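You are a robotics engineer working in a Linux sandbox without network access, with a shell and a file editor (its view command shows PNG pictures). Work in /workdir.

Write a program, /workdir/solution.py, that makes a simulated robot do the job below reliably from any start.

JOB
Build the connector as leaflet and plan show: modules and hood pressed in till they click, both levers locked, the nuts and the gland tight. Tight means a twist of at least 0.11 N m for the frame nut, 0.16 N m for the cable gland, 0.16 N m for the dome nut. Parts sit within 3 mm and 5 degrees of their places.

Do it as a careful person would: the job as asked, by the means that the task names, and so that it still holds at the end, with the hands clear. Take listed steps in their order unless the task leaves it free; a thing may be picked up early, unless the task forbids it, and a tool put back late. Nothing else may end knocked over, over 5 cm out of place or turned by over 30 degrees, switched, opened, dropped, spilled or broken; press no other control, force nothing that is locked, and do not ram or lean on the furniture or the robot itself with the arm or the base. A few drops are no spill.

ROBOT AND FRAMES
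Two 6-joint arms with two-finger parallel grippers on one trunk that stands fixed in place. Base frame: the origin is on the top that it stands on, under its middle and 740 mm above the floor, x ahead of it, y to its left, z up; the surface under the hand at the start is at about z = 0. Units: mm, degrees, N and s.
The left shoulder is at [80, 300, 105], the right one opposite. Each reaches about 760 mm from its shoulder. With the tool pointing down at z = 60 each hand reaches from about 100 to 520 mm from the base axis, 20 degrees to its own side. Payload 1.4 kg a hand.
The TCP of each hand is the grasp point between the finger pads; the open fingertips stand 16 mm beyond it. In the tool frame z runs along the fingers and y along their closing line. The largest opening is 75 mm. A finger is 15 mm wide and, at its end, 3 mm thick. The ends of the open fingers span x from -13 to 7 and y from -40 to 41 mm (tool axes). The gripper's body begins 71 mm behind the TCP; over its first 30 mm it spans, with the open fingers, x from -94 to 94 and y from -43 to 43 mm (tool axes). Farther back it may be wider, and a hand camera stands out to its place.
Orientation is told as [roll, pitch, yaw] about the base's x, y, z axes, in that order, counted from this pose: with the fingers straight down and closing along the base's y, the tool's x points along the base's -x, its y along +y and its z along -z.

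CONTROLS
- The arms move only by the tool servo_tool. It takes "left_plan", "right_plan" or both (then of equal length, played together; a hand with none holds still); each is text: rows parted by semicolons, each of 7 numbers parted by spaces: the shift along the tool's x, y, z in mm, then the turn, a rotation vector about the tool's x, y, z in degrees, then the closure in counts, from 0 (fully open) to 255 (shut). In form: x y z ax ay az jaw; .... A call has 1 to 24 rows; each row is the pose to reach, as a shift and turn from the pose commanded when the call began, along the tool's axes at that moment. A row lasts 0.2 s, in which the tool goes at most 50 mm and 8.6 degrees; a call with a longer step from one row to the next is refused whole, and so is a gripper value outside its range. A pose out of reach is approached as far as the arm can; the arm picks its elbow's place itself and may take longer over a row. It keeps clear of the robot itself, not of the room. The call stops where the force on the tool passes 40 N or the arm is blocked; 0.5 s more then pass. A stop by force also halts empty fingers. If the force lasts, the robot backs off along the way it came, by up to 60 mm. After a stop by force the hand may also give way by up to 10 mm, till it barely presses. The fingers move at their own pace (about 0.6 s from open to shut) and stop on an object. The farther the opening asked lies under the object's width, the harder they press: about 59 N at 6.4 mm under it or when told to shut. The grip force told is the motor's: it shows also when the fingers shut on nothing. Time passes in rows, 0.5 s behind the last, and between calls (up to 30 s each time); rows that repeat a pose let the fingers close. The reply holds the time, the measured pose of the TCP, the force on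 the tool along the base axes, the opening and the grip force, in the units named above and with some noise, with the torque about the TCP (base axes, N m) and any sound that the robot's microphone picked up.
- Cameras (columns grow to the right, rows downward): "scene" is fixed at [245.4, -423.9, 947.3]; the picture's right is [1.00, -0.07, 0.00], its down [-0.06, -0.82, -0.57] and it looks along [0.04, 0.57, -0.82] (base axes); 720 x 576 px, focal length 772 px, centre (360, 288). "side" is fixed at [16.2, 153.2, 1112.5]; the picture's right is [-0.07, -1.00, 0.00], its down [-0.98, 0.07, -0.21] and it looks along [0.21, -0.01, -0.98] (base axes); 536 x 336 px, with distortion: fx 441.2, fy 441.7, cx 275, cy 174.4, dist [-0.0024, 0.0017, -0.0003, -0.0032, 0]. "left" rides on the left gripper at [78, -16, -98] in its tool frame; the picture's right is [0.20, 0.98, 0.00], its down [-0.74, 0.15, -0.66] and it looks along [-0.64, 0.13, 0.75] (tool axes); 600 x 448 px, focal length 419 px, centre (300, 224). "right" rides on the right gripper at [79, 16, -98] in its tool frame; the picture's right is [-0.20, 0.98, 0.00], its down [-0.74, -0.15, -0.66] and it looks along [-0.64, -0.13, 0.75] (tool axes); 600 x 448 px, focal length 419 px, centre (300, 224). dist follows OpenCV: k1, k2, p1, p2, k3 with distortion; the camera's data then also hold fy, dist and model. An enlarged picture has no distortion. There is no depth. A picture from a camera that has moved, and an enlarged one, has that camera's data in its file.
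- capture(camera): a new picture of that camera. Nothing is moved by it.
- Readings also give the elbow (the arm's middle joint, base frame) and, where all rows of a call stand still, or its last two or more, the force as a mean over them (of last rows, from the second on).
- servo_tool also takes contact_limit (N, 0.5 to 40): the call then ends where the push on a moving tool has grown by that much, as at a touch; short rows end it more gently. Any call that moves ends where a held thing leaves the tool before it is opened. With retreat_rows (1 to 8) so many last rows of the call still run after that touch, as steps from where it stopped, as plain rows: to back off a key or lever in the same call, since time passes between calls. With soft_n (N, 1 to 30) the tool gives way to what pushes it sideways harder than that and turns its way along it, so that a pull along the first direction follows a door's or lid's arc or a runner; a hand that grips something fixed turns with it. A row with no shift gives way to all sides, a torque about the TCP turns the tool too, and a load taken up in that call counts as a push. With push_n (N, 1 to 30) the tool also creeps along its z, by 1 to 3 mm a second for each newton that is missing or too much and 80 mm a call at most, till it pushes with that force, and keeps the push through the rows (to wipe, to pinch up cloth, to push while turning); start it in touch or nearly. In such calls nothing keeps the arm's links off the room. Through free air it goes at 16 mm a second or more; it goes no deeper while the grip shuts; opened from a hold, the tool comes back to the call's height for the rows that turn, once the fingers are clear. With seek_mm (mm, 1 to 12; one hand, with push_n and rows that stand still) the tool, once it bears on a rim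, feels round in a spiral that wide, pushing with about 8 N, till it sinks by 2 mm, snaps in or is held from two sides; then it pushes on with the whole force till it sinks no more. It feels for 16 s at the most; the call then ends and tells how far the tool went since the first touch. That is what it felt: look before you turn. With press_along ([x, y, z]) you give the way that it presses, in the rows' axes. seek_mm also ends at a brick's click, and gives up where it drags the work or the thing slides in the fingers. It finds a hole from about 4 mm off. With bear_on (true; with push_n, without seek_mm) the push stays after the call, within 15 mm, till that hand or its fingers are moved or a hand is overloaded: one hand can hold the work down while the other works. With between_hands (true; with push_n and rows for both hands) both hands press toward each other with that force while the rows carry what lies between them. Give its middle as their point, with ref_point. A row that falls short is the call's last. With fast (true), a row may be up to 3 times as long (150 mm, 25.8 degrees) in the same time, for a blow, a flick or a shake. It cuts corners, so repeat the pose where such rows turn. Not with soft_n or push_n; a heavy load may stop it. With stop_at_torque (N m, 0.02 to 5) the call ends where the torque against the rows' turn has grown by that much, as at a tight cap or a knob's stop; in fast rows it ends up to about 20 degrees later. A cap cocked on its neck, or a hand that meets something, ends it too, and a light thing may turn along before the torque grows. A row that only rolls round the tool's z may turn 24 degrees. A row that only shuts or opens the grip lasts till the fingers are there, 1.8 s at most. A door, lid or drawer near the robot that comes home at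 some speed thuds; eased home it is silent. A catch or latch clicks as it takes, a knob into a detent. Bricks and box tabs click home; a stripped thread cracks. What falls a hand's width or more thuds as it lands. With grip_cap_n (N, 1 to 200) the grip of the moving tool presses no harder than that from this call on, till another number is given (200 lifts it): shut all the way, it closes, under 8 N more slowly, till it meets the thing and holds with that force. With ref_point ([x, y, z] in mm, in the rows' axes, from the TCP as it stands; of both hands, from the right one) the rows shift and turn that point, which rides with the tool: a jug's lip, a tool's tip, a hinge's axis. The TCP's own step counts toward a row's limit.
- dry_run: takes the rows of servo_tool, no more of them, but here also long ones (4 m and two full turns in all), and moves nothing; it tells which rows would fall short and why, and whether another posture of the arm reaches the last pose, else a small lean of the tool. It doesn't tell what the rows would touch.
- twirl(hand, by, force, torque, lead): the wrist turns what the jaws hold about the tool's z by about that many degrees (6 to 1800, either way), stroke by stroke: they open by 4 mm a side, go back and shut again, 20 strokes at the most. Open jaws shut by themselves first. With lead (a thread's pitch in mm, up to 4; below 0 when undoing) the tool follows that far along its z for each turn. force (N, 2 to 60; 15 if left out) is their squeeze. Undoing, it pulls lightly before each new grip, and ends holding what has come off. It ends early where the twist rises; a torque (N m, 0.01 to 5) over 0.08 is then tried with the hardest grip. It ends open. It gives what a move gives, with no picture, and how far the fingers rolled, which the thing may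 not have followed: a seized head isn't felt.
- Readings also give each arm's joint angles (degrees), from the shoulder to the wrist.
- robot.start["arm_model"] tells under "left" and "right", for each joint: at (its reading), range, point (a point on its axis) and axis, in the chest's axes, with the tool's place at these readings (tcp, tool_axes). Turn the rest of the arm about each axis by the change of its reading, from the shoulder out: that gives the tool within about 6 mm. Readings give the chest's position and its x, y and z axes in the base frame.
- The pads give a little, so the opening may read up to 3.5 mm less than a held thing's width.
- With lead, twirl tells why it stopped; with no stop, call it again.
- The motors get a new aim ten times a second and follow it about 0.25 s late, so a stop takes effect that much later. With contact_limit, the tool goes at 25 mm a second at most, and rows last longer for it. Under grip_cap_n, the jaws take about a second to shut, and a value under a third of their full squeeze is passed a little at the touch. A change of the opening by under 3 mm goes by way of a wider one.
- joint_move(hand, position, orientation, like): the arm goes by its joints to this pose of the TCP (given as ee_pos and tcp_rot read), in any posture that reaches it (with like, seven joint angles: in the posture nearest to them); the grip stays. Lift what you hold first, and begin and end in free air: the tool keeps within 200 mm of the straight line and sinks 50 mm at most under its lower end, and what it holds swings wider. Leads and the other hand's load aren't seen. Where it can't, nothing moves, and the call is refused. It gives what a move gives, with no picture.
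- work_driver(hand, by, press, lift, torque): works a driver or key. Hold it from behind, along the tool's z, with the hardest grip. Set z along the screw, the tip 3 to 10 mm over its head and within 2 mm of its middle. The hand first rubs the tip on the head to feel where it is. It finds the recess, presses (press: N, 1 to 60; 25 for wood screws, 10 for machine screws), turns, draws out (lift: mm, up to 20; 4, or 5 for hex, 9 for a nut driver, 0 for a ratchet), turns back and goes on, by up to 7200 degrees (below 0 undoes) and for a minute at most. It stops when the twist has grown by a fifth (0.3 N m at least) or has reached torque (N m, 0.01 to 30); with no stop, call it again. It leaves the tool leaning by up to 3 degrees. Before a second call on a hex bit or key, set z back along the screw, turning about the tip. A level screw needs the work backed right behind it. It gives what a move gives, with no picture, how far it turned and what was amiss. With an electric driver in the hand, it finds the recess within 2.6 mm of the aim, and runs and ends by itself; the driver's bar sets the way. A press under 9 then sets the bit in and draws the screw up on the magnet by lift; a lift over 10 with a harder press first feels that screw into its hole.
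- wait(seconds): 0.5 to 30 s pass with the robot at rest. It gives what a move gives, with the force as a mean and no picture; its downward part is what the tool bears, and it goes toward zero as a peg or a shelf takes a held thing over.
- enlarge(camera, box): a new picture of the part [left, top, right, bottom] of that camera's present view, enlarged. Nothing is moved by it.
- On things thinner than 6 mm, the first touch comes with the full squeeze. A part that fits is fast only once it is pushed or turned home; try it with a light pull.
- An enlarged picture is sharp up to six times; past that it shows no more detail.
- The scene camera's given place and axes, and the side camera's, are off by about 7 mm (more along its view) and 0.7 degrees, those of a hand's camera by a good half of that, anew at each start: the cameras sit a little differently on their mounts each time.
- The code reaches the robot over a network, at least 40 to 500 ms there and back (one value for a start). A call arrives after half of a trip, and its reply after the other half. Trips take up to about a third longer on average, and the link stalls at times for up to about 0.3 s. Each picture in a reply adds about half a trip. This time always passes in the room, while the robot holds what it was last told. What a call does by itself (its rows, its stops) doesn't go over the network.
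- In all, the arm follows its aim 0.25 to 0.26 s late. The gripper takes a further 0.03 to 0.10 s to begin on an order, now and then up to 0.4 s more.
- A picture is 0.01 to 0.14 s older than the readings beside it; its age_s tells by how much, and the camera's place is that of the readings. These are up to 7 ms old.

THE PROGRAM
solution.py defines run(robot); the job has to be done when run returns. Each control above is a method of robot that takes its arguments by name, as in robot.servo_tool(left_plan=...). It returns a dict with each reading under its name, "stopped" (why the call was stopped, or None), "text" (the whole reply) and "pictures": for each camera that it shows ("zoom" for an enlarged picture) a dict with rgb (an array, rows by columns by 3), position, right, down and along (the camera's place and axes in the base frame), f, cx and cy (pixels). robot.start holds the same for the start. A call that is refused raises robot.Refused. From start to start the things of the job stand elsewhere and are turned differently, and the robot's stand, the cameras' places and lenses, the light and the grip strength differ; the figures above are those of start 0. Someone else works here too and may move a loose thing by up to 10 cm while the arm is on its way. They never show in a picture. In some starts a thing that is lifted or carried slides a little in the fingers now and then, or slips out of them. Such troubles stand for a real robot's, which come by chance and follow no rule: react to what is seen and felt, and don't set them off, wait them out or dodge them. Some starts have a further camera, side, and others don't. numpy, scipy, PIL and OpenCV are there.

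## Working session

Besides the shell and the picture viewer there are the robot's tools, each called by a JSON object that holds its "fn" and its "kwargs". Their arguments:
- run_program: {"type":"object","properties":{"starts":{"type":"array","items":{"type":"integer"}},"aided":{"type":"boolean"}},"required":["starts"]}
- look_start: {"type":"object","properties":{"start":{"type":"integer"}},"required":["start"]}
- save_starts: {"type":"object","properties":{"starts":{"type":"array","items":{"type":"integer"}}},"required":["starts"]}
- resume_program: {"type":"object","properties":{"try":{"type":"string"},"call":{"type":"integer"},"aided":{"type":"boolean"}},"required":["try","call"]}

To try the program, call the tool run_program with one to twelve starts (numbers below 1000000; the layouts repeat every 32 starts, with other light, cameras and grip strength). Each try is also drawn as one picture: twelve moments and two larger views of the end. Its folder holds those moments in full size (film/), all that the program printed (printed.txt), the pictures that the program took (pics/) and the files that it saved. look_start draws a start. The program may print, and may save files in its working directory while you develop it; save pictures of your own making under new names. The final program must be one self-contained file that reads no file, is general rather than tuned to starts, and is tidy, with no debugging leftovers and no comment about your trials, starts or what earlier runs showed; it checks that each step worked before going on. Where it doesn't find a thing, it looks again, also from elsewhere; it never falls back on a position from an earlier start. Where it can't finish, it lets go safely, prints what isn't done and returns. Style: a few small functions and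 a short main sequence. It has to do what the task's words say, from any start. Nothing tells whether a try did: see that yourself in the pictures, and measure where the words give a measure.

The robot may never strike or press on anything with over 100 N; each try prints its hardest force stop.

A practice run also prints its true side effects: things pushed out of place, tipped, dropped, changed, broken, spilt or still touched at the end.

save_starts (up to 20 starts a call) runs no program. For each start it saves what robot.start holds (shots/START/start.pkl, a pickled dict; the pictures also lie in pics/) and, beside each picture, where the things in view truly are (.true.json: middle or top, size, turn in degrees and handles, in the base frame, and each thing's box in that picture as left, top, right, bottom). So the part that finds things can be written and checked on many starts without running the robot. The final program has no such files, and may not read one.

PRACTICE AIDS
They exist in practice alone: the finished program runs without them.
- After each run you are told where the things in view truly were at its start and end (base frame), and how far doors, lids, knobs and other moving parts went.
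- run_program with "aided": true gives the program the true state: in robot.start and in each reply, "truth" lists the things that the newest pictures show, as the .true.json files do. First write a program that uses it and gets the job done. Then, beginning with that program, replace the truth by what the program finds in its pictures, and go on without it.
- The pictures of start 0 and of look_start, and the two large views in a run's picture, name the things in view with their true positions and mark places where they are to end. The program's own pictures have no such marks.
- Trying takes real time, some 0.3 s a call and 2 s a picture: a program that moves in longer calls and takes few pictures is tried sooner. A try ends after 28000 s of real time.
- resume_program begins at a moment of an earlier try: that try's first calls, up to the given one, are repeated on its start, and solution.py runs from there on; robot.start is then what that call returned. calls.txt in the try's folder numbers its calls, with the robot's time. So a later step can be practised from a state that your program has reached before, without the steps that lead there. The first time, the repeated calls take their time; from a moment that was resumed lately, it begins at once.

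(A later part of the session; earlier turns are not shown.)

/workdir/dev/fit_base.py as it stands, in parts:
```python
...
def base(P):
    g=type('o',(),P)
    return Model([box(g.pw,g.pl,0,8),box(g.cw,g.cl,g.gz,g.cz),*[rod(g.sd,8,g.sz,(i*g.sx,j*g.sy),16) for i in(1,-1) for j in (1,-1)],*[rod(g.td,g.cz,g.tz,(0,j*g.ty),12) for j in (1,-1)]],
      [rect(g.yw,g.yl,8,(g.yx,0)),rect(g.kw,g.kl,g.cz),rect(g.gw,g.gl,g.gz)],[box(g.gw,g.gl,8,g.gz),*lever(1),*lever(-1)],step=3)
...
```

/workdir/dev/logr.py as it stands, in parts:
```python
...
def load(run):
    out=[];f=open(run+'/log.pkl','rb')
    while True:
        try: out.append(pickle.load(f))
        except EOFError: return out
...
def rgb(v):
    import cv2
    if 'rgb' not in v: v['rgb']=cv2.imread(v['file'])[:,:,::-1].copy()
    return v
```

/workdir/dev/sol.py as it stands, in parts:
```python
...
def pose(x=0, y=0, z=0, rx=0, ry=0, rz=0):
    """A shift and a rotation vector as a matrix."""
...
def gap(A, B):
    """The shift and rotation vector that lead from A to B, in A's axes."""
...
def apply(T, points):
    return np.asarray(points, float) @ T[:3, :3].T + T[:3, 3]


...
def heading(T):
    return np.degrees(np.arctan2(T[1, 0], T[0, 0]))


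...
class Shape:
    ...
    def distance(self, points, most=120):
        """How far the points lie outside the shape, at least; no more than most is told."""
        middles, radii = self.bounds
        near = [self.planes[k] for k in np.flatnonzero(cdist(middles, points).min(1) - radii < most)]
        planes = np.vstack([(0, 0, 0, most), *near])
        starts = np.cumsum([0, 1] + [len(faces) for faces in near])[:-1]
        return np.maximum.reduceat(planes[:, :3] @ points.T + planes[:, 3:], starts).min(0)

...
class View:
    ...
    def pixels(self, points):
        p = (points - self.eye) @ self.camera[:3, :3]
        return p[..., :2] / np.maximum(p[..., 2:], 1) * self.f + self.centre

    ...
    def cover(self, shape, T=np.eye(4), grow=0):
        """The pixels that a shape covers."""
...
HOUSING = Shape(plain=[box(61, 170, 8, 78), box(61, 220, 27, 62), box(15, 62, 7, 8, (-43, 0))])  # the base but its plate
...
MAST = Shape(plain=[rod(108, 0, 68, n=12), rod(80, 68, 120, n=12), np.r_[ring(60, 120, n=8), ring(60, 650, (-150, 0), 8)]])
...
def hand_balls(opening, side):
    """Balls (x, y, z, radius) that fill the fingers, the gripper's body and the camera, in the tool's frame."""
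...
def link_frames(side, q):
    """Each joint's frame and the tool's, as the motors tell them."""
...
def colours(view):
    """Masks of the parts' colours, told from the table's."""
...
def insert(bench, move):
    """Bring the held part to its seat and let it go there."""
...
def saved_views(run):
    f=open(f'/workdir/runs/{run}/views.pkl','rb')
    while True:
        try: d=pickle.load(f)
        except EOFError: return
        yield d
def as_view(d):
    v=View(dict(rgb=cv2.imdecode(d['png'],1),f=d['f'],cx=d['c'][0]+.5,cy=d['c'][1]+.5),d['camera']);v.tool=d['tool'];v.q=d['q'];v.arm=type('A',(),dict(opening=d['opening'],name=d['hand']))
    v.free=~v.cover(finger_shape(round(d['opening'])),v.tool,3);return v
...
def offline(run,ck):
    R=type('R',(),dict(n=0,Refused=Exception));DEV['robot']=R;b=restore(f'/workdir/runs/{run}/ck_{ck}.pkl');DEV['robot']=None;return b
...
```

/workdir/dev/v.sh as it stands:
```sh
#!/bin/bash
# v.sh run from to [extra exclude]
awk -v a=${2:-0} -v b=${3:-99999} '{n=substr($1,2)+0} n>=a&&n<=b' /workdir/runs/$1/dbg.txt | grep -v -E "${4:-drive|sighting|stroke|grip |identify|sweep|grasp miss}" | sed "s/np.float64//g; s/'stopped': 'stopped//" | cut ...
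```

View /workdir/pics/m.png

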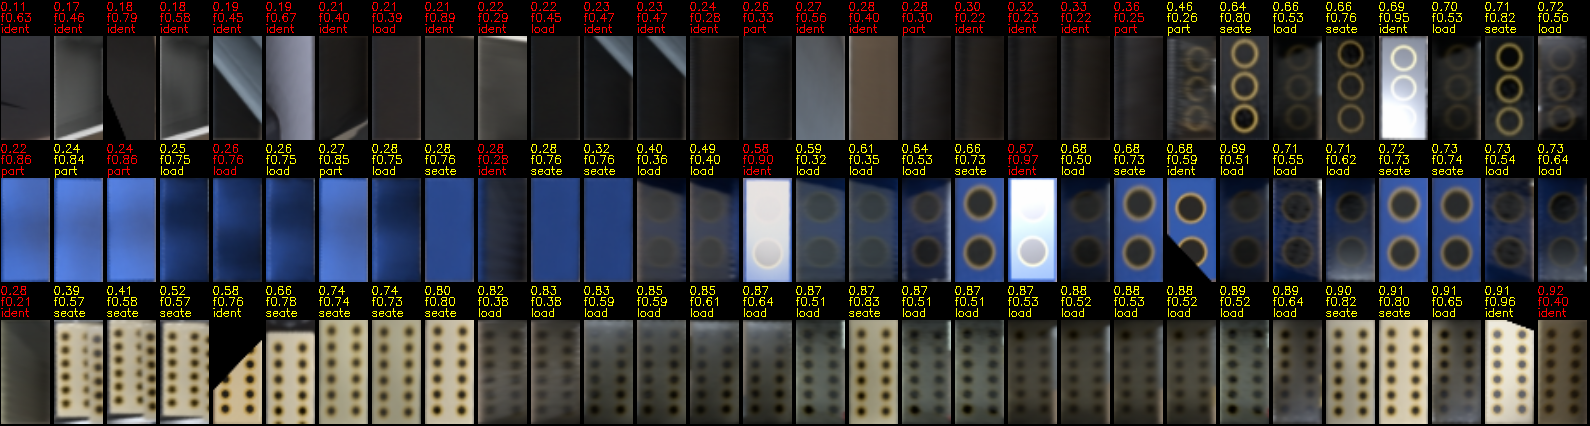

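```bash
cd /workdir && tail -32 runs/043_start40/printed.txt | cut -c1-150; dev/v.sh 043_start40 1711 9999 'sighting' | cut -c1-200 | tail -22
```

```text
       ~~~~~~~~^^^^^^^^^^^^^
  File "solution.py", line 738, in passable
    count = int(np.abs((b - a) / [1.5, 2, 2, 3, 4, 5]).max()) + 2
            ~~~^^^^^^^^^^^^^^^^^^^^^^^^^^^^^^^^^^^^^^^^^^^^^^
ValueError: cannot convert float NaN to integer

During handling of the above exception, another exception occurred:

Traceback (most recent call last):
  File "solution.py", line 1881, in run
    try: _run(robot)
         ~~~~^^^^^^^
  File "solution.py", line 1794, in run
    withdraw(bench)
    ~~~~~~~~^^^^^^^
  File "solution.py", line 1774, in withdraw
    action(bench)
    ~~~~~~^^^^^^^
  File "solution.py", line 1772, in <lambda>
    for action in (recover, *[lambda bench, arm=arm: bench.go(arm, PARKED) for arm in bench.arms]):
                                                     ~~~~~~~~^^^^^^^^^^^^^
  File "solution.py", line 765, in go
    margin, corners = 24, self.way(arm, goal)
                          ~~~~~~~~^^^^^^^^^^^
  File "solution.py", line 753, in way
    if passable(arm.q, goal):
       ~~~~~~~~^^^^^^^^^^^^^
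  File "solution.py", line 738, in passable
    count = int(np.abs((b - a) / [1.5, 2, 2, 3, 4, 5]).max()) + 2
            ~~~^^^^^^^^^^^^^^^^^^^^^^^^^^^^^^^^^^^^^^^^^^^^^^
ValueError: cannot convert float NaN to integer
calls 1743 clock 4622.9 cpu 350
#1723 drive 1 {} [284.5 100.8 45.8] [-4.90 1.10 -10.0] 59.20 {'head pan, tilt': [-1.0, 61.4], 'stops so far': 1}
#1724 drive 1 {} [284.1 99.9 48.8] [-4.40 3.30 -10.3] 59.20 {'head pan, tilt': [-1.0, 61.4], 'stops so far': 1}
#1725 drive 1 {} [284.8 100.7 52.1] [-1.70 0.50 -9.20] 59.20 {'head pan, tilt': [-1.0, 61.4], 'stops so far': 1}
#1726 drive 1 {} [284.9 100.2 56.5] [-1.80 1.50 -11.5] 59.20 {'head pan, tilt': [-1.0, 61.4], 'stops so far': 1}
#1727 drive 1 {} [285.1 99.3 61.0] [-7.70 1.90 -13.4] 59.20 {'head pan, tilt': [-1.0, 61.4], 'stops so far': 1}
#1728 drive 1 {} [284.9 97.3 64.8] [-3.90 2.80 -11.9] 59.20 {'head pan, tilt': [-1.0, 61.4], 'stops so far': 1}
#1729 drive 1 {} [284.8 96.2 68.3] [-3.00 1.90 -11.9] 59.20 {'head pan, tilt': [-1.0, 61.4], 'stops so far': 1}
#1730 drive 1 {} [285.4 93.3 74.8] [-1.40 1.30 -7.90] 59.20 {'head pan, tilt': [-1.0, 61.4], 'stops so far': 1}
#1731 drive 1 {} [284.6 91.4 76.1] [-3.40 5.80 -13.3] 59.20 {'head pan, tilt': [-1.0, 61.4], 'heard': 'click', 'stops so far': 1}
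#1731 lifted 62 [-3.40 5.80 -13.3] click
#1733 drive 1 {} [284.8 91.9 75.9] [-0.10 -0.60 -0.60] 75.10 {'head pan, tilt': [-1.0, 61.4], 'stops so far': 1}
#1734 drive 3 {} [284.4 99.4 117.4] [-0.40 -0.80 -1.20] 75.10 {'head pan, tilt': [-1.0, 61.4], 'stops so far': 1}
#1735 drive 24 {} [232.1 159.7 215.1] [-0.10 -3.00 2.50] 75.10 {'head pan, tilt': [-1.0, 61.4], 'stops so far': 1}
#1736 drive 3 {} [214.2 143.6 189.3] [0.00 -4.10 1.70] 75.10 {'head pan, tilt': [-1.0, 61.4], 'stops so far': 1}
#1737 work 0.44 [3.20 -0.03 -0.64 -0.01 0.09 -0.23]
#1737 lever 1 [0.19 0.20 0.21 0.13 0.14 0.20 0.17 0.18 0.14 0.16 0.18 0.29 0.26 0.53 0.48]
#1737 CHECKPOINT 13 clock 4606.20 cpu 348.24
#1738 drive 18 {} [410.4 300.8 499.9] [-1.50 -1.40 -5.60] 75.10 {'head pan, tilt': [-1.0, 61.4], 'stops so far': 1}
#1739 drive 1 {} [409.5 -298.6 500.5] [0.10 0.40 -1.10] 75.20 {'head pan, tilt': [-1.0, 61.4], 'stops so far': 1}
#1740 drive 24 {} [233.3 -301.2 617.2] [0.40 0.80 -1.80] 75.20 {'right hand out of reach, approached as far as the arm can': "row 6 (row 6: the arm can't take t
#1741 drive 8 {} [235.5 -290.6 668.3] [0.50 -0.60 -1.90] 75.20 {'right hand out of reach, approached as far as the arm can': 'row 3 (row 3: the arm is stretched
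#1743 drive 1 {} [410.3 300.7 500.3] [-0.20 -1.00 -1.00] 75.10 {'head pan, tilt': [-1.0, 61.4], 'stops so far': 1}
```

```bash
cd /workdir && grep -E "TROUBLE|CHECKPOINT| move " runs/043_start40/dbg.txt | cut -c1-150 | head -40; grep -E "identify" runs/043_start40/dbg.txt | grep "power" | awk -F'#' '{print $2}' | cut -c1-170 | head -30
```

```text
#398 CHECKPOINT 00 clock 1242.40 cpu 173.13
#398 move frame True frame left (36.7, 46.7) 8.33 9.00 [293.1 -13.6 59.5]
#429 CHECKPOINT 01 clock 1301.30 cpu 175.69
#429 move frame nut True frame nut left (16, 26) 8.80 9.00 [293.8 50.0 75.0]
#558 CHECKPOINT 02 clock 1614.70 cpu 179.56
#558 move frame nut True frame nut left (16, 26) 18.08 18.00 [292.3 -77.2 75.0]
#685 CHECKPOINT 03 clock 1934.10 cpu 183.38
#704 CHECKPOINT 04 clock 1973.60 cpu 184.40
#724 CHECKPOINT 05 clock 2015.10 cpu 185.47
#724 TROUBLE the power module cannot be got at
#1220 TROUBLE the power module was not found
#1285 TROUBLE the power module cannot be got at
#1288 move power module False power module right (30.6, 40.6) 8.44 9.00 [242.9 -433.0 0.00]
#1308 move power module True power module right (30.6, 40.6) 10.38 9.00 [292.5 -56.1 71.0]
#1356 CHECKPOINT 06 clock 3914.20 cpu 318.04
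#1356 move air module True air module right (30.6, 40.6) 9.35 9.00 [292.7 -39.1 71.0]
#1407 CHECKPOINT 07 clock 4001.30 cpu 320.56
#1407 move signal module True signal module right (30.6, 40.6) 17.38 18.00 [293.0 -22.1 71.0]
#1455 CHECKPOINT 08 clock 4085.50 cpu 323.97
#1455 move signal module True signal module right (30.6, 40.6) 18.12 18.00 [293.2 -5.10 71.0]
#1512 CHECKPOINT 09 clock 4187.10 cpu 327.70
#1512 move air module True air module right (30.6, 40.6) 18.22 18.00 [293.4 11.9 71.0]
#1574 TROUBLE the air module does not click in
#1594 CHECKPOINT 10 clock 4337.80 cpu 332.35
#1594 move power module True power module right (30.6, 40.6) 18.00 18.00 [293.6 28.9 71.0]
#1654 TROUBLE the power module does not click in
#1675 CHECKPOINT 11 clock 4486.50 cpu 337.44
#1675 move hood True hood left (50.2, 60.2) 18.22 18.00 [293.1 -13.6 59.5]
#1711 CHECKPOINT 12 clock 4552.00 cpu 340.68
#1737 CHECKPOINT 13 clock 4606.20 cpu 348.24
66 identify ['power module', 'dome nut'] [395.2 -35.3 21.5] -> 0.21 dome nut 1.00 [392.6 -31.9 -0.25]
67 identify ['power module', 'dome nut'] [400.1 -40.9 13.3] -> 0.19 dome nut 1.00 [393.0 -32.2 -0.64]
78 identify ['power module', 'dome nut'] [95.8 -91.6 21.5] -> 0.70 dome nut 1.00 [95.5 -100.5 -1.20]
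82 identify ['power module', 'dome nut'] [312.9 91.8 21.5] -> 0.24 power module 0.00 [300.1 96.8 23.4]
92 identify ['power module', 'dome nut'] [260.4 100.3 21.5] -> 0.41 power module 0.02 [263.1 108.6 15.4]
93 identify ['power module', 'dome nut'] [158.7 28.3 21.5] -> 1.09 power module 1.00 [170.1 18.2 -4.84]
94 identify ['power module', 'dome nut'] [300.0 109.5 21.5] -> 0.22 power module 0.03 [283.0 110.6 16.4]
97 identify ['power module'] [281.0 108.5 15.7] -> 0.48 power module -0.06 [272.5 100.3 17.7]
101 identify ['power module', 'dome nut'] [77.0 418.4 21.5] -> 0.38 power module 0.02 [78.2 409.6 7.59]
115 identify ['power module', 'dome nut'] [24.6 369.8 21.5] -> 0.14 power module -0.00 [47.1 355.6 15.2]
136 identify ['power module', 'dome nut'] [271.8 -220.5 21.5] -> 0.18 power module 0.00 [250.3 -219.0 15.2]
150 identify ['power module', 'dome nut'] [139.3 309.1 21.5] -> 0.36 power module -0.11 [117.1 327.2 8.15]
151 identify ['power module', 'dome nut'] [104.5 244.5 21.5] -> 0.14 power module -0.00 [91.9 232.6 7.17]
154 identify ['power module'] [134.8 326.5 6.23] -> 0.09 power module -0.01 [134.6 322.5 15.2]
169 identify ['power module', 'dome nut'] [249.6 -110.8 21.5] -> 0.20 power module 0.00 [234.5 -112.4 7.11]
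175 identify ['power module', 'dome nut'] [121.2 313.3 21.5] -> 0.19 dome nut -0.00 [111.4 322.4 17.9]
178 identify ['power module', 'dome nut'] [343.6 -76.5 21.5] -> 0.12 dome nut -0.01 [323.9 -80.0 25.8]
203 identify ['power module', 'dome nut'] [296.9 96.2 21.5] -> 0.37 power module 0.00 [266.3 93.1 7.06]
218 identify ['power module', 'dome nut'] [283.0 106.4 21.5] -> 0.33 power module -0.04 [264.4 97.0 7.17]
219 identify ['power module', 'dome nut'] [315.3 103.6 21.5] -> 0.30 power module -0.05 [310.7 98.2 8.89]
234 identify ['power module', 'dome nut'] [250.8 -106.9 21.5] -> 0.22 power module 0.00 [229.4 -107.1 7.58]
254 identify ['power module', 'dome nut'] [257.0 92.9 21.5] -> 0.35 power module -0.00 [256.0 93.3 6.93]
287 identify ['power module', 'dome nut'] [340.1 -64.1 21.5] -> 0.23 power module 0.02 [338.3 -43.4 23.4]
308 identify ['power module', 'dome nut'] [247.6 78.3 21.5] -> 0.25 power module -0.70 [240.2 61.5 38.6]
309 identify ['power module', 'dome nut'] [252.5 -120.8 21.5] -> 0.35 power module -0.01 [268.7 -135.2 7.16]
312 identify ['power module', 'dome nut'] [104.6 421.5 21.5] -> 0.44 power module 0.00 [102.9 405.6 6.73]
328 identify ['power module', 'dome nut'] [307.1 104.5 21.5] -> 0.28 power module 0.06 [290.8 90.2 14.7]
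356 identify ['power module', 'dome nut'] [243.7 -56.3 21.5] -> 0.29 power module 0.42 [237.0 -69.9 3.74]
370 identify ['power module', 'dome nut'] [116.0 283.9 21.5] -> 0.16 power module 0.00 [142.6 276.3 15.2]
371 identify ['power module', 'dome nut'] [112.3 369.4 21.5] -> 0.23 power module 0.00 [102.8 399.3 6.95]
```

```bash
cd /workdir && python3 - <<'E'
import sys;sys.path.insert(0,'/workdir/dev')
from logr import load
for n,name,kw,d,_ in load('/workdir/runs/043_start40'):
    if n in(1740,1741): print(d['right_joint angles'],[v for k,v in d.items() if 'out of reach' in k])
    if n==724: print([t for t in d['truth'] if 'power' in t['name']])
import pickle
TR=pickle.load(open('truth_all.pkl','rb'))
for l in range(32):
    for t in TR[l]:
        if 'module' in t['name'] and t['name'] not in('module frame','module plan','module holder') and (t['tilt']>2 or t['foot_top_z'][0]>1): print(l,t['name'],t['centre'],t['yaw'],t['tilt'],t['foot_top_z'])
E
grep -E "identify" runs/043_start40/dbg.txt | grep "power" | awk '{n=substr($1,2)+0} n>371' | grep -E "\[2[345].\.. -[0-9]?[0-9]\.[0-9]+ " | cut -c1-170
```

```text
[{'name': 'power module', 'centre': [242.0, -18.0, 26.0], 'size': [14.0, 31.0, 36.0], 'yaw': -28.0, 'tilt': 0, 'foot_top_z': [8.0, 44.0]}, {'name': 'power module', 'centre': [162.0, 11.0, 18.0], 'size': [14.0, 31.0, 36.0], 'yaw': 44.0, 'tilt': 0, 'foot_top_z': [0.0, 36.0]}]
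[-11.1, -32.1, 0.0, 57.9, 43.7, 79.8, 3.6] ["row 6 (row 6: the arm can't take that pose from this posture; short by 12.0 mm and 1.0 degrees)"]
[56.0, -8.3, 0.0, 13.2, 55.8, 136.5, -40.7] ['row 3 (row 3: the arm is stretched; short by 18.0 mm and 5.0 degrees)']
0 air module [290.0, 4.0, 22.0] 175.0 19 [0.0, 44.0]
0 power module [356.0, 88.0, 16.0] -6.0 55 [-1.0, 32.0]
1 power module [231.0, 22.0, 26.0] -28.0 0 [8.0, 44.0]
3 signal module [331.0, -197.0, 26.0] 130.0 0 [8.0, 44.0]
3 power module [200.0, -175.0, 7.0] -27.0 90 [0.0, 14.0]
4 signal module [360.0, 83.0, 7.0] 2.0 90 [0.0, 14.0]
6 signal module [365.0, 23.0, 7.0] 110.0 90 [0.0, 14.0]
8 power module [242.0, -18.0, 26.0] -28.0 0 [8.0, 44.0]
11 power module [362.0, -147.0, 7.0] 135.0 90 [0.0, 14.0]
12 air module [204.0, 327.0, 7.0] -11.0 90 [0.0, 14.0]
14 signal module [331.0, 1.0, 27.0] 138.0 10 [8.0, 46.0]
15 signal module [241.0, -236.0, 7.0] -75.0 90 [0.0, 14.0]
17 power module [237.0, 35.0, 26.0] 138.0 0 [8.0, 44.0]
20 power module [362.0, -5.0, 7.0] 146.0 90 [0.0, 14.0]
20 power module [200.0, 65.0, 7.0] 142.0 90 [0.0, 14.0]
22 signal module [325.0, -171.0, 26.0] -26.0 0 [8.0, 44.0]
31 signal module [328.0, 116.0, 26.0] -92.0 0 [8.0, 44.0]
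31 air module [190.0, -14.0, 7.0] 125.0 90 [0.0, 14.0]
#727 identify ['power module', 'dome nut'] [243.9 -79.9 21.5] -> 0.18 power module 0.00 [271.5 -80.3 7.09]
#728 identify ['power module', 'dome nut'] [243.8 -119.5 21.5] -> 0.17 power module -0.00 [249.5 -93.1 6.49]
#850 identify ['power module', 'dome nut'] [251.2 -106.8 21.5] -> 0.12 dome nut -0.00 [243.2 -91.5 17.8]
#968 identify ['power module', 'dome nut'] [244.4 -75.7 21.5] -> 0.17 power module -0.00 [273.2 -78.6 6.96]
#1038 identify ['power module', 'dome nut'] [243.3 -84.7 21.5] -> 0.20 power module -0.00 [270.4 -100.8 6.76]
#1285 identify ['power module', 'dome nut'] [246.1 -47.0 21.5] -> 0.87 power module 1.00 [254.6 -25.6 8.42]
#1288 identify ['power module'] [254.8 -25.7 26.3] -> 1.16 power module 1.00 [250.6 -22.9 7.76]
```

```bash
cd /workdir && grep -E "identify" runs/043_start40/dbg.txt | grep "power" | awk '{n=substr($1,2)+0} n>371 && n<730' | cut -c1-170; python3 - <<'E'
import sys;sys.path.insert(0,'/workdir/dev')
from sol import *
b=offline('043_start40','05')
for p in b.parts:
    if 'power' in p.name: print(gap(b.base.pose,p.pose))
print(b.base.pose[:3,3],heading(b.base.pose))
E
ls runs/043_start40/s039* runs/043_start40/s128*
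```

```text
#372 identify ['power module', 'dome nut'] [112.0 328.9 21.5] -> 0.14 power module -0.00 [79.8 312.6 6.89]
#391 identify ['power module', 'dome nut'] [300.1 -130.5 21.5] -> 0.29 power module 0.09 [289.2 -118.7 14.8]
#398 identify ['power module', 'dome nut'] [180.5 -5.34 21.5] -> 0.89 power module 1.00 [170.5 10.3 -0.11]
#727 identify ['power module', 'dome nut'] [243.9 -79.9 21.5] -> 0.18 power module 0.00 [271.5 -80.3 7.09]
#728 identify ['power module', 'dome nut'] [243.8 -119.5 21.5] -> 0.17 power module -0.00 [249.5 -93.1 6.49]
[-123.35   30.27   -4.84    2.22   -0.45   43.92]
[-122.8    22.37   -0.11    0.19   -0.34   43.45]
[293.05 -13.6    0.  ] -0.6993220387004807
runs/043_start40/s0390_sweep.jpg
runs/043_start40/s0391_identify.jpg
runs/043_start40/s0394_sweep.jpg
runs/043_start40/s0397_sweep.jpg
runs/043_start40/s0398_identify.jpg
runs/043_start40/s1281_sweep.jpg
runs/043_start40/s1283_sweep.jpg
runs/043_start40/s1284_identify.jpg
runs/043_start40/s1285_identify.jpg
runs/043_start40/s1288_identify.jpg
```

```bash
cd /workdir && cat dev/t_spots.py | head -30; cat > /tmp/s.py <<'E'
import sys;sys.path.insert(0,'/workdir/dev')
from sol import *
run='043_start40';b=offline(run,'00');b.parts=[]
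P=apply(b.base.pose,(-41,-8,30));tiles=[]
for d in saved_views(run):
    if d['name'] not in('sweep','cal') : continue
    v=as_view(d);v.arm=[a for a in b.arms if a.name==d['hand']][0]
    u=v.pixels(P).round().astype(int)
    if (u>70).all() and (u<v.size-70).all() and v.free[u[1],u[0]] and d['name']=='sweep':
        m=colours(v)['black'];cov=v.cover(HOUSING,b.base.pose,5)
        im=v.rgb[:,:,::-1].copy();im2=im.copy();im2[m]=(0,0,255);im2[m&~cov]=(0,255,0)
        t=np.vstack([x[u[1]-70:u[1]+70,u[0]-70:u[0]+70] for x in(im,im2)]);cv2.putText(t,str(d['n']),(2,12),0,.4,(0,255,255));tiles.append(t)
print(len(tiles));tiles=tiles[:33];tiles+=[0*tiles[0]]*(-len(tiles)%11)
cv2.imwrite('pics/m.png',np.vstack([np.hstack(tiles[i:i+11]) for i in range(0,len(tiles),11)]))
E
python3 /tmp/s.py
```

```text
import sys;sys.path.insert(0,'/workdir/dev')
import sol
sol.ROOM=sol.MAST
from zs import *
DEV['out']=open('/dev/null','w')
R={k:[0,0,0,[],[]] for k in KINDS};ims=[];lab=[];fims=[];flab=[]
for s in STARTS:
    b,V=scene2(s);b.table=Thing('table',TABLE,pose())
    cal=[v for v in V if v.name in('cal','board')]
    b.fixtures+=[x for x in[find_board(b,n,sh,b.base.pose@pose(*at),cal) for n,sh,at in(('leaflet',LEAFLET,(200,175)),('plan',PLAN,(210,-250)))] if x]
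    W=b.base.pose@inv(true_base(s));P=[]
    for t in TRUTH[s]:
        n=NAMES.get(t['name'],t['name'])
        if n in KINDS:
            K=KINDS[n];T=pose(*t['centre'][:2],max(0,t['foot_top_z'][0]),rz=t['yaw']-90*(n in('frame','hood')))
            if t['tilt']>40: T=T@K.laid(pose(ry=t['tilt']))
            P.append(Part(K,W@T))
    for v in V:
        if v.name!='sweep': continue
        enter(b,v);mask_arms(b,v);M=colours(v);order=list(KINDS)
        for K in KINDS.values():
            b.parts=[p for p in P if order.index(p.name)<order.index(K.name)];S=list(spots(b,v,M,K));b.parts=P
            mine=[p for p in P if p.kind is K];used=set()
            for p in mine:
                c=apply(p.pose,K.middle);d=[norm(v.ground(v.pixels(x),c[2])-c) for _,x in S]
                used|={i for i,x in enumerate(d) if x<K.radius}
                if in_sight(v,c[None],b.obstacles(b.unsurveyed,p))[0]:
                    R[K.name][0]+=1;ok=d and min(d)<9+K.radius/4;R[K.name][1]+=bool(ok)
                    if ok: R[K.name][3].append(S[np.argmin(d)][0])
                    else:
39
```

View /workdir/pics/m.png

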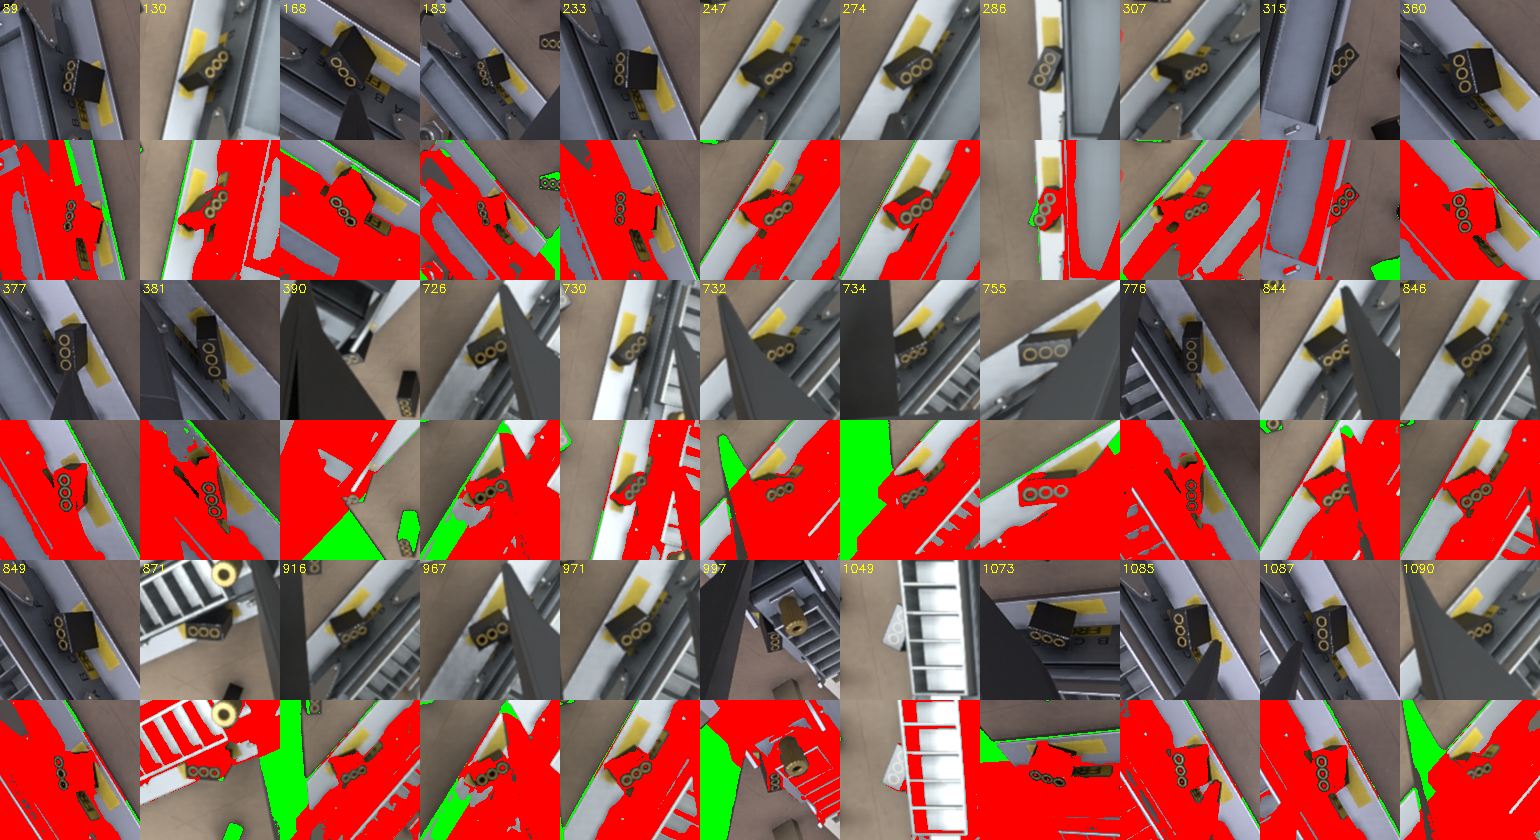

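```bash
cd /workdir && n=$(grep -m1 -n "CHECKPOINT 07" runs/043_start47/dbg.txt | sed 's/.*#\([0-9]*\).*/\1/'); grep -E "TROUBLE|CHECKPOINT" runs/043_start47/dbg.txt | cut -c1-100 | tail -14; dev/v.sh 043_start47 $n 9999 'drive|sighting|stroke|grip |sweep|work|lower' | cut -c1-150 | head -70
```

```text
#121 TROUBLE the right arm was stopped on its way
#153 CHECKPOINT 01 clock 221.40 cpu 46.08
#283 CHECKPOINT 02 clock 532.70 cpu 102.70
#412 CHECKPOINT 03 clock 833.80 cpu 110.40
#430 CHECKPOINT 04 clock 862.50 cpu 111.21
#448 CHECKPOINT 05 clock 892.20 cpu 112.01
#497 CHECKPOINT 06 clock 966.50 cpu 114.73
#565 CHECKPOINT 07 clock 1072.60 cpu 119.61
#601 TROUBLE the signal module was missed
#641 TROUBLE the signal module was missed
#663 TROUBLE the signal module was missed
#685 TROUBLE the signal module was missed
#707 TROUBLE the signal module was missed
#732 TROUBLE the signal module was missed
#565 CHECKPOINT 07 clock 1072.60 cpu 119.61
#565 move signal module False bung right (12.8, 22.8) 27.20 27.00 [147.8 35.2 0.00]
#568 part bung 0.78 [0.26 0.38 1.61 -0.17 -0.44 1.00]
#576 grasp miss [-0.49 -0.16 0.46 0.02 -0.15 0.04] [1.90 -1.10 1.30]
#577 gripped 11.60 12.80 [-0.44 -0.16 0.55 0.02 -0.15 0.04] [-0.80 -0.40 -0.70]
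#580 load bung 0.83 [-1.02 -0.22 0.22 -0.18 -0.22 0.02] 11.60
#585 move signal module False signal module right (14, 24) 54.05 54.00 [501.0 -588.9 0.00]
#588 part signal module 0.59 [-4.40 -4.35 35.7 178.3 -2.04 -0.57]
#588 move signal module False signal module right (30.6, 40.6) 10.14 9.00 [116.4 -21.3 7.05]
#591 part signal module 0.78 [-1.00 0.65 1.19 0.17 0.57 -0.58]
#599 grasp miss [0.89 0.95 -36.3 -0.03 0.13 -0.01] [0.50 0.50 1.00]
#599 gripped 40.60 30.60 [0.89 0.95 -36.3 -0.03 0.13 -0.01] [0.50 0.50 1.00]
#601 TROUBLE the signal module was missed
#604 identify ['signal module'] [241.9 -233.8 8.94] -> 0.79 signal module 0.00 [259.3 -225.7 7.70]
#604 move signal module False signal module right (30.6, 40.6) 8.92 9.00 [116.4 -21.3 7.05]
#609 part signal module 0.75 [-0.05 -0.53 0.61 0.09 0.29 -0.44]
#616 grasp miss [-0.78 -0.42 0.54 -0.06 0.04 -0.06] [-0.60 -0.70 0.00]
#617 gripped 29.90 30.60 [-0.33 2.46 1.06 -0.65 0.03 -0.65] [0.00 1.10 1.10]
#620 load signal module 0.83 [-1.00 0.19 0.19 0.25 0.16 -0.18] 29.90
#624 move signal module False signal module right (30.6, 40.6) 45.00 45.00 [117.0 -166.5 0.00]
#627 part signal module 0.95 [-4.16 -0.17 0.35 -0.64 0.64 -0.23]
#639 grasp miss [-4.71 -2.37 -51.3 1.34 -1.07 -0.55] [-0.50 0.30 -1.90]
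#639 gripped 41.10 30.60 [-4.71 -2.37 -51.3 1.34 -1.07 -0.55] [-0.50 0.30 -1.90]
#641 TROUBLE the signal module was missed
#644 identify ['signal module'] [116.4 -39.6 11.0] -> 0.80 signal module -0.02 [115.6 -20.9 12.7]
#644 move signal module False signal module right (30.6, 40.6) 45.97 45.00 [117.0 -166.5 0.00]
#649 part signal module 1.06 [1.48 0.45 0.90 -0.13 0.05 0.54]
#661 grasp miss [-25.6 -2.68 -66.8 0.54 -5.23 1.08] [-1.40 0.10 -1.10]
#661 gripped 41.00 30.60 [-25.6 -2.68 -66.8 0.54 -5.23 1.08] [-1.40 0.10 -1.10]
#663 TROUBLE the signal module was missed
#666 identify ['signal module'] [116.2 -39.7 10.9] -> 0.79 signal module -0.01 [115.3 -20.8 10.6]
#666 move signal module False signal module right (30.6, 40.6) 45.63 45.00 [117.0 -166.5 0.00]
#671 part signal module 1.08 [-0.69 0.49 1.07 0.06 0.31 0.14]
#683 grasp miss [-30.4 -1.10 -69.7 2.11 -3.25 0.18] [-1.10 0.20 -0.10]
#683 gripped 40.70 30.60 [-30.4 -1.10 -69.7 2.11 -3.25 0.18] [-1.10 0.20 -0.10]
#685 TROUBLE the signal module was missed
#688 identify ['signal module'] [116.0 -39.7 11.0] -> 0.87 signal module -0.02 [116.6 -20.4 9.95]
#688 move signal module False signal module right (30.6, 40.6) 45.96 45.00 [117.0 -166.5 0.00]
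#693 part signal module 1.07 [-1.56 -0.68 1.39 -0.28 0.07 -1.28]
#705 grasp miss [-14.0 2.16 -54.6 1.92 -4.33 -2.62] [0.80 0.30 -0.10]
#705 gripped 41.20 30.60 [-14.0 2.16 -54.6 1.92 -4.33 -2.62] [0.80 0.30 -0.10]
#707 TROUBLE the signal module was missed
#710 identify ['signal module'] [116.1 -39.7 11.2] -> 0.78 signal module 0.02 [118.0 -56.4 8.32]
#710 move signal module False signal module right (30.6, 40.6) 1.64 0.00 [470.8 -491.6 7.05]
#715 part signal module 0.80 [-2.61 1.34 33.4 -179.5 -0.10 0.01]
#715 move signal module False signal module right (30.6, 40.6) 46.05 45.00 [117.0 -166.5 0.00]
#718 part signal module 1.06 [0.13 -0.47 -1.23 -0.76 -0.06 -1.36]
#730 grasp miss [-12.1 -0.57 -56.6 2.97 -3.62 -1.47] [0.50 0.90 -0.80]
#730 gripped 40.70 30.60 [-12.1 -0.57 -56.6 2.97 -3.62 -1.47] [0.50 0.90 -0.80]
#732 TROUBLE the signal module was missed
```

```bash
cd /workdir && python3 - <<'E'
import sys;sys.path.insert(0,'/workdir/dev')
from logr import load
import glob,collections
for n,name,kw,d,_ in load('/workdir/runs/043_start47'):
    if n in(120,121,593,594,595,596,597,598,599,629,630,631,632,633,634,635,636,639): print(n,name,d.get('right_ee_pos'),d.get('right_joint angles'),d.get('right_contact_force'),d.get('stopped'),[v[:130] for k,v in d.items() if 'out of reach' in k])
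C=collections.Counter()
import re
for run in sorted(glob.glob('/workdir/runs/04[123]*')):
    try: L=load(run)
    except Exception: continue
    for n,name,kw,d,_ in L:
        for k,v in d.items():
            if 'out of reach' in k: C[run[-11:],re.sub(r'[\d.]+','',v.split(':')[1].split(';')[0])]+=1
print(C)
E
```

```text
120 servo_tool [201.9, -127.0, 154.9] [41.3, -12.4, 0.0, 108.5, 77.3, 90.9, 62.1] [0.5, -0.7, 0.4] stopped in row 7 (right hand): the held thing left the tool; the commanded pose is now the measured one []
121 joint_move [201.8, -126.8, 154.9] [41.4, -12.4, 0.0, 108.5, 77.2, 90.9, 62.1] [0.9, 0.4, 0.6] None []
593 servo_tool [224.8, -245.6, 62.6] [19.9, -19.9, 0.0, 134.3, 56.4, 89.8, -7.0] [-0.1, -0.9, 1.6] None []
594 servo_tool [225.6, -244.3, 55.9] [20.2, -19.4, 0.0, 135.5, 54.6, 89.9, -6.9] [-0.6, -0.5, -0.7] None ["row 1 (row 1: the arm would meet the robot's body; short by 14.0 mm and 0.0 degrees)"]
595 servo_tool [225.6, -244.4, 55.9] [20.1, -19.4, 0.0, 135.5, 54.6, 89.8, -6.9] [-0.2, 0.4, 0.6] None ["row 1 (row 1: the arm would meet the robot's body; short by 11.0 mm and 2.0 degrees)"]
596 servo_tool [225.9, -244.4, 55.1] [20.1, -19.4, 0.0, 135.7, 54.3, 89.8, -6.9] [-0.5, -0.3, 1.1] None ["row 2 (row 2: the arm would meet the robot's body; short by 21.0 mm and 0.0 degrees)"]
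597 servo_tool [225.0, -245.2, 57.9] [20.0, -19.8, 0.0, 135.3, 55.1, 89.8, -7.0] [0.3, 1.5, 2.0] None []
598 servo_tool [224.6, -245.3, 57.5] [19.9, -19.9, 0.0, 135.4, 55.1, 89.8, -7.0] [0.7, -0.4, 0.8] None []
599 servo_tool [224.4, -244.7, 58.9] [20.1, -19.9, 0.0, 135.1, 55.4, 89.8, -6.8] [0.5, 0.5, 1.0] None []
629 servo_tool [121.9, -89.4, 55.8] [64.5, -44.4, 0.0, 156.4, 24.8, 73.2, -18.2] [-0.2, 0.4, 0.6] None ["row 1 (row 1: the arm would meet the robot's body; short by 9.0 mm and 2.0 degrees)"]
630 servo_tool [121.9, -89.5, 55.8] [64.5, -44.4, 0.0, 156.4, 24.8, 73.2, -18.2] [0.0, 0.4, 1.2] None []
631 servo_tool [121.9, -89.5, 55.8] [64.5, -44.4, 0.0, 156.4, 24.8, 73.2, -18.2] [-0.7, 1.1, 0.2] None ["row 1 (row 1: the arm would meet the robot's body; short by 5.0 mm and 1.0 degrees)"]
632 servo_tool [121.9, -89.5, 55.8] [64.5, -44.4, 0.0, 156.4, 24.8, 73.2, -18.2] [0.3, 1.3, 0.7] None []
633 servo_tool [121.8, -89.5, 55.8] [64.2, -44.4, 0.0, 156.5, 24.8, 72.7, -18.1] [-0.9, 2.3, 0.0] None []
634 servo_tool [121.7, -89.4, 55.8] [64.2, -44.3, 0.0, 156.5, 24.8, 72.8, -18.1] [0.2, 0.3, 0.7] None ["row 1 (row 1: the arm would meet the robot's body; short by 7.0 mm and 1.0 degrees)"]
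635 servo_tool [121.8, -94.1, 58.3] [63.7, -45.7, 0.0, 156.0, 26.9, 72.7, -18.8] [-2.5, 0.6, -3.4] None ["row 1 (row 1: the arm would meet the robot's body; short by 8.0 mm and 1.0 degrees)"]
636 servo_tool [121.9, -94.1, 58.3] [63.7, -45.7, 0.0, 156.0, 26.9, 72.8, -18.8] [-0.7, 1.2, -0.4] None ["row 1 (row 1: the arm would meet the robot's body; short by 5.0 mm and 0.0 degrees)"]
639 servo_tool [121.9, -94.0, 58.4] [63.7, -45.7, 0.0, 156.0, 26.9, 72.8, -18.8] [-0.5, 0.3, -1.9] None ["row 1 (row 1: the arm would meet the robot's body; short by 5.0 mm and 0.0 degrees)"]
Counter({('043_start47', " the arm would meet the robot's body"): 53, ('043_start63', " the arm would meet the robot's body"): 15, ('043_start47', ' joint  at its end ( is at the shoulder)'): 4, ('043_start37', " the arm would meet the robot's body"): 2, ('/042_start5', " the arm would meet the robot's body"): 1, ('043_start40', " the arm would meet the robot's body"): 1, ('043_start40', " the arm can't take that pose from this posture"): 1, ('043_start40', ' the arm is stretched'): 1})
```

```bash
cd /workdir && dev/v.sh 043_start47 105 153 'sighting|stroke|grip |work|lower' | cut -c1-170 | grep -v "drive [0-9] {}" ; cat > /tmp/b.py <<'E'
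import sys;sys.path.insert(0,'/workdir/dev')
from sol import *
from logr import load
import glob
def gaps(side,q,op):
    fr=np.array(link_frames(side,q));hand=hand_balls(round(op),side);c=fr[[0,1,2,3,4],:3,3]
    links=np.vstack([np.linspace(a,b,n) for a,b,n in zip(c,c[1:],(2,8,8,3))]);H=np.c_[apply(fr[-1],hand[:,:3]),hand[:,3]];Lk=np.c_[links,np.full(len(links),45)]
    D=cdist(H[:,:3],Lk[:9,:3])-H[:,3:]-45;i,j=np.unravel_index(D.argmin(),D.shape)
    balls=np.vstack([H,Lk[6:]])
    return D.min(),hand[i].round(),j,(MAST.distance(balls[:,:3])-balls[:,3]).min()
seen=set();free=[]
for run in sorted(glob.glob('/workdir/runs/*')):
    try: L=load(run)
    except Exception: continue
    for n,name,kw,d,_ in L:
        for h,side in(('left',1),('right',-1)):
            if h+'_plan' not in kw: continue
            q=np.array(d[h+'_joint angles'])[[0,1,3,4,5,6]];v=d.get(h+' hand out of reach, approached as far as the arm can','')
            if 'body' in v:
                key=(run,*np.round(q/6))
                if key not in seen: seen.add(key);print(run[-11:],n,h[0],q,'%.0f %s %d mast %.0f'%gaps(side,q,d[h+'_grip_width']),v[:7],len(kw[h+'_plan'].split(';')),v.split('short by')[1][:8])
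            elif q[2]>115: g=gaps(side,q,d[h+'_grip_width']);free.append((round(g[0]),run[-11:],n,q.tolist(),g[1].tolist(),int(g[2])))
free.sort();[print(f) for f in free[:60:5]]
E
python3 /tmp/b.py
```

```text
#105 sweep [-30.0 60.0 10.0] 119 [-11.5 -23.5 111.0 82.8 64.3 99.3]
#105 sweep [-195.0 285.0 10.0] 111 False
#106 drive 10 {} [143.3 -8.00 216.2] [-3.30 -2.60 -3.00] 0.00 {}
#107 sweep [15.0 330.0 10.0] 103 [52.8 -7.71 100.2 76.3 64.4 104.7]
#108 identify ['frame nut'] [-4.51 -95.5 15.1] -> 0.85 frame nut 1.00 [-3.60 -93.2 0.75]
#108 CHECKPOINT 00 clock 163.10 cpu 38.90
#108 move frame True frame right (36.7, 46.7) 0.47 0.00 [350.7 -229.0 59.5]
#111 part frame 0.79 [-0.96 0.88 1.14 -0.10 0.00 0.35]
#117 grasp miss [0.33 -0.39 -0.27 0.17 0.08 -0.11] [0.60 1.20 -0.90]
#118 gripped 37.10 36.70 [0.02 -0.54 -0.47 -0.02 -0.21 0.09] [-0.10 1.80 1.00]
#120 drive 12 {} [201.9 -127.0 154.9] [0.50 -0.70 0.40] 0.00 { in row 7 (right hand): the held thing left the tool; the commanded pose is now the measured one'}
#121 TROUBLE the right arm was stopped on its way
#123 sweep [-30.0 180.0 10.0] 1887 [30.0 -35.0 115.2 83.9 72.0 76.6]
#124 identify ['hood', 'frame'] [94.4 -82.8 13.2] -> 0.72 frame 1.00 [117.6 -105.2 0.17]
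#124 move frame True frame right (36.7, 46.7) 0.63 0.00 [350.7 -229.0 59.5]
#127 part frame 0.78 [-1.47 1.01 1.63 0.45 -0.63 0.29]
#134 grasp miss [-0.13 -0.34 0.50 0.16 0.02 -0.24] [0.90 1.00 0.10]
#135 gripped 36.80 36.70 [-0.10 -0.24 0.70 0.06 0.02 -0.24] [0.10 0.00 0.40]
#137 drive 12 {} [350.2 -231.2 120.4] [1.00 0.50 -0.60] 36.80 {}
#138 load frame 0.62 [0.05 1.23 1.94 1.00 0.16 -0.44] 36.80
#141 load frame 0.63 [0.01 -0.11 -0.02 -0.15 -0.09 0.01] 36.80
#149 drive 3 {'push_n': 6, 'seek_mm': 4, 'press_along': [0.023, -0.006, 1.0]} [348.7 -231.4 82.5] [0.60 -0.80 -0.30] 36.80 { in row 3 (right hand): it sank and 
#150 seek 0.37 [-0.74 0.82 0.37 0.39 -1.19 -0.02] [0.60 -0.50 -0.20]
#153 seated frame 0.76 [-0.93 -0.01 1.31 0.29 -0.79 0.21]
#153 CHECKPOINT 01 clock 221.40 cpu 46.08
#153 move frame nut True frame nut right (16, 26) 9.27 9.00 [305.5 -184.2 75.0]
/042_start5 35 r [104.3 -10.8 123.6  76.9 138.1 -17.3] 37 [  80.   16. -104.   25.] 5 mast 32 row 1 ( 2  3.0 mm 
043_start37 34 r [102.5 -10.  121.7  77.4 135.8 -13.2] 33 [  80.   16. -104.   25.] 5 mast 29 row 24  24  3.0 mm 
043_start40 1358 r [ 56.3 -33.8 137.6  72.   97.4  57.1] 4 [  6. -62. -55.   0.] 1 mast 75 row 8 ( 8  3.0 mm 
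043_start47 594 r [ 20.2 -19.4 135.5  54.6  89.9  -6.9] 0 [  80.   16. -104.   25.] 3 mast 75 row 1 ( 1  14.0 mm
043_start47 626 r [ 64.5 -44.3 156.2  24.9  73.3 -17.9] 9 [  80.   16. -104.   25.] 1 mast 49 row 12  12  8.0 mm 
043_start47 635 r [ 63.7 -45.7 156.   26.9  72.7 -18.8] 4 [  80.   16. -104.   25.] 1 mast 59 row 1 ( 3  8.0 mm 
043_start47 659 r [ 61.7 -48.6 154.1  27.9  69.3 -17.2] 3 [  80.   16. -104.   25.] 1 mast 68 row 3 ( 7  13.0 mm
043_start47 681 r [ 65.  -47.5 151.8  29.9  73.6 -16.3] 2 [  80.   16. -104.   25.] 1 mast 65 row 3 ( 6  7.0 mm 
043_start47 721 r [ 66.1 -49.2 157.3  25.   75.2 -17. ] 7 [  80.   16. -104.   25.] 1 mast 56 row 2 ( 2  6.0 mm 
043_start63 507 r [ -8.  -35.4 134.8  57.3  90.8  -0.9] -2 [  80.   16. -104.   25.] 3 mast 75 row 11  12  18.0 mm
(-8, '/017_start2', 97, [44.5, -17.6, 143.8, 52.4, 90.7, 14.0], [80.0, -16.0, -104.0, 25.0], 1)
(-6, '/017_start2', 101, [44.8, -17.5, 143.7, 52.3, 90.8, 14.5], [80.0, -16.0, -104.0, 25.0], 1)
(-2, '043_start63', 513, [-8.1, -35.4, 135.0, 57.1, 90.7, -0.9], [80.0, 16.0, -104.0, 25.0], 3)
(-1, '043_start47', 612, [20.1, -16.2, 136.7, 51.4, 90.0, -6.5], [80.0, 16.0, -104.0, 25.0], 1)
(0, '042_start12', 284, [-37.6, -8.7, 136.1, 52.4, 90.7, -6.6], [80.0, -16.0, -104.0, 25.0], 1)
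(0, '043_start40', 1367, [53.9, -31.4, 147.1, 60.7, 97.4, 54.6], [6.0, -58.0, -66.0, 0.0], 1)
(1, '042_start12', 222, [-37.3, -8.4, 135.9, 52.6, 90.8, -6.9], [80.0, -16.0, -104.0, 25.0], 1)
(1, '042_start12', 285, [-37.5, -8.5, 136.1, 52.4, 90.8, -6.3], [80.0, -16.0, -104.0, 25.0], 1)
(1, '042_start12', 307, [-38.4, -8.9, 136.0, 52.4, 90.5, -7.0], [80.0, -16.0, -104.0, 25.0], 1)
(1, '042_start12', 418, [-38.2, -8.5, 135.9, 52.4, 90.6, -6.0], [80.0, -16.0, -104.0, 25.0], 1)
(1, '042_start12', 454, [-38.3, -8.5, 136.0, 52.5, 90.4, -6.1], [80.0, -16.0, -104.0, 25.0], 1)
(2, '042_start12', 223, [-37.5, -8.2, 135.8, 52.5, 90.8, -7.6], [80.0, -16.0, -104.0, 25.0], 1)
```

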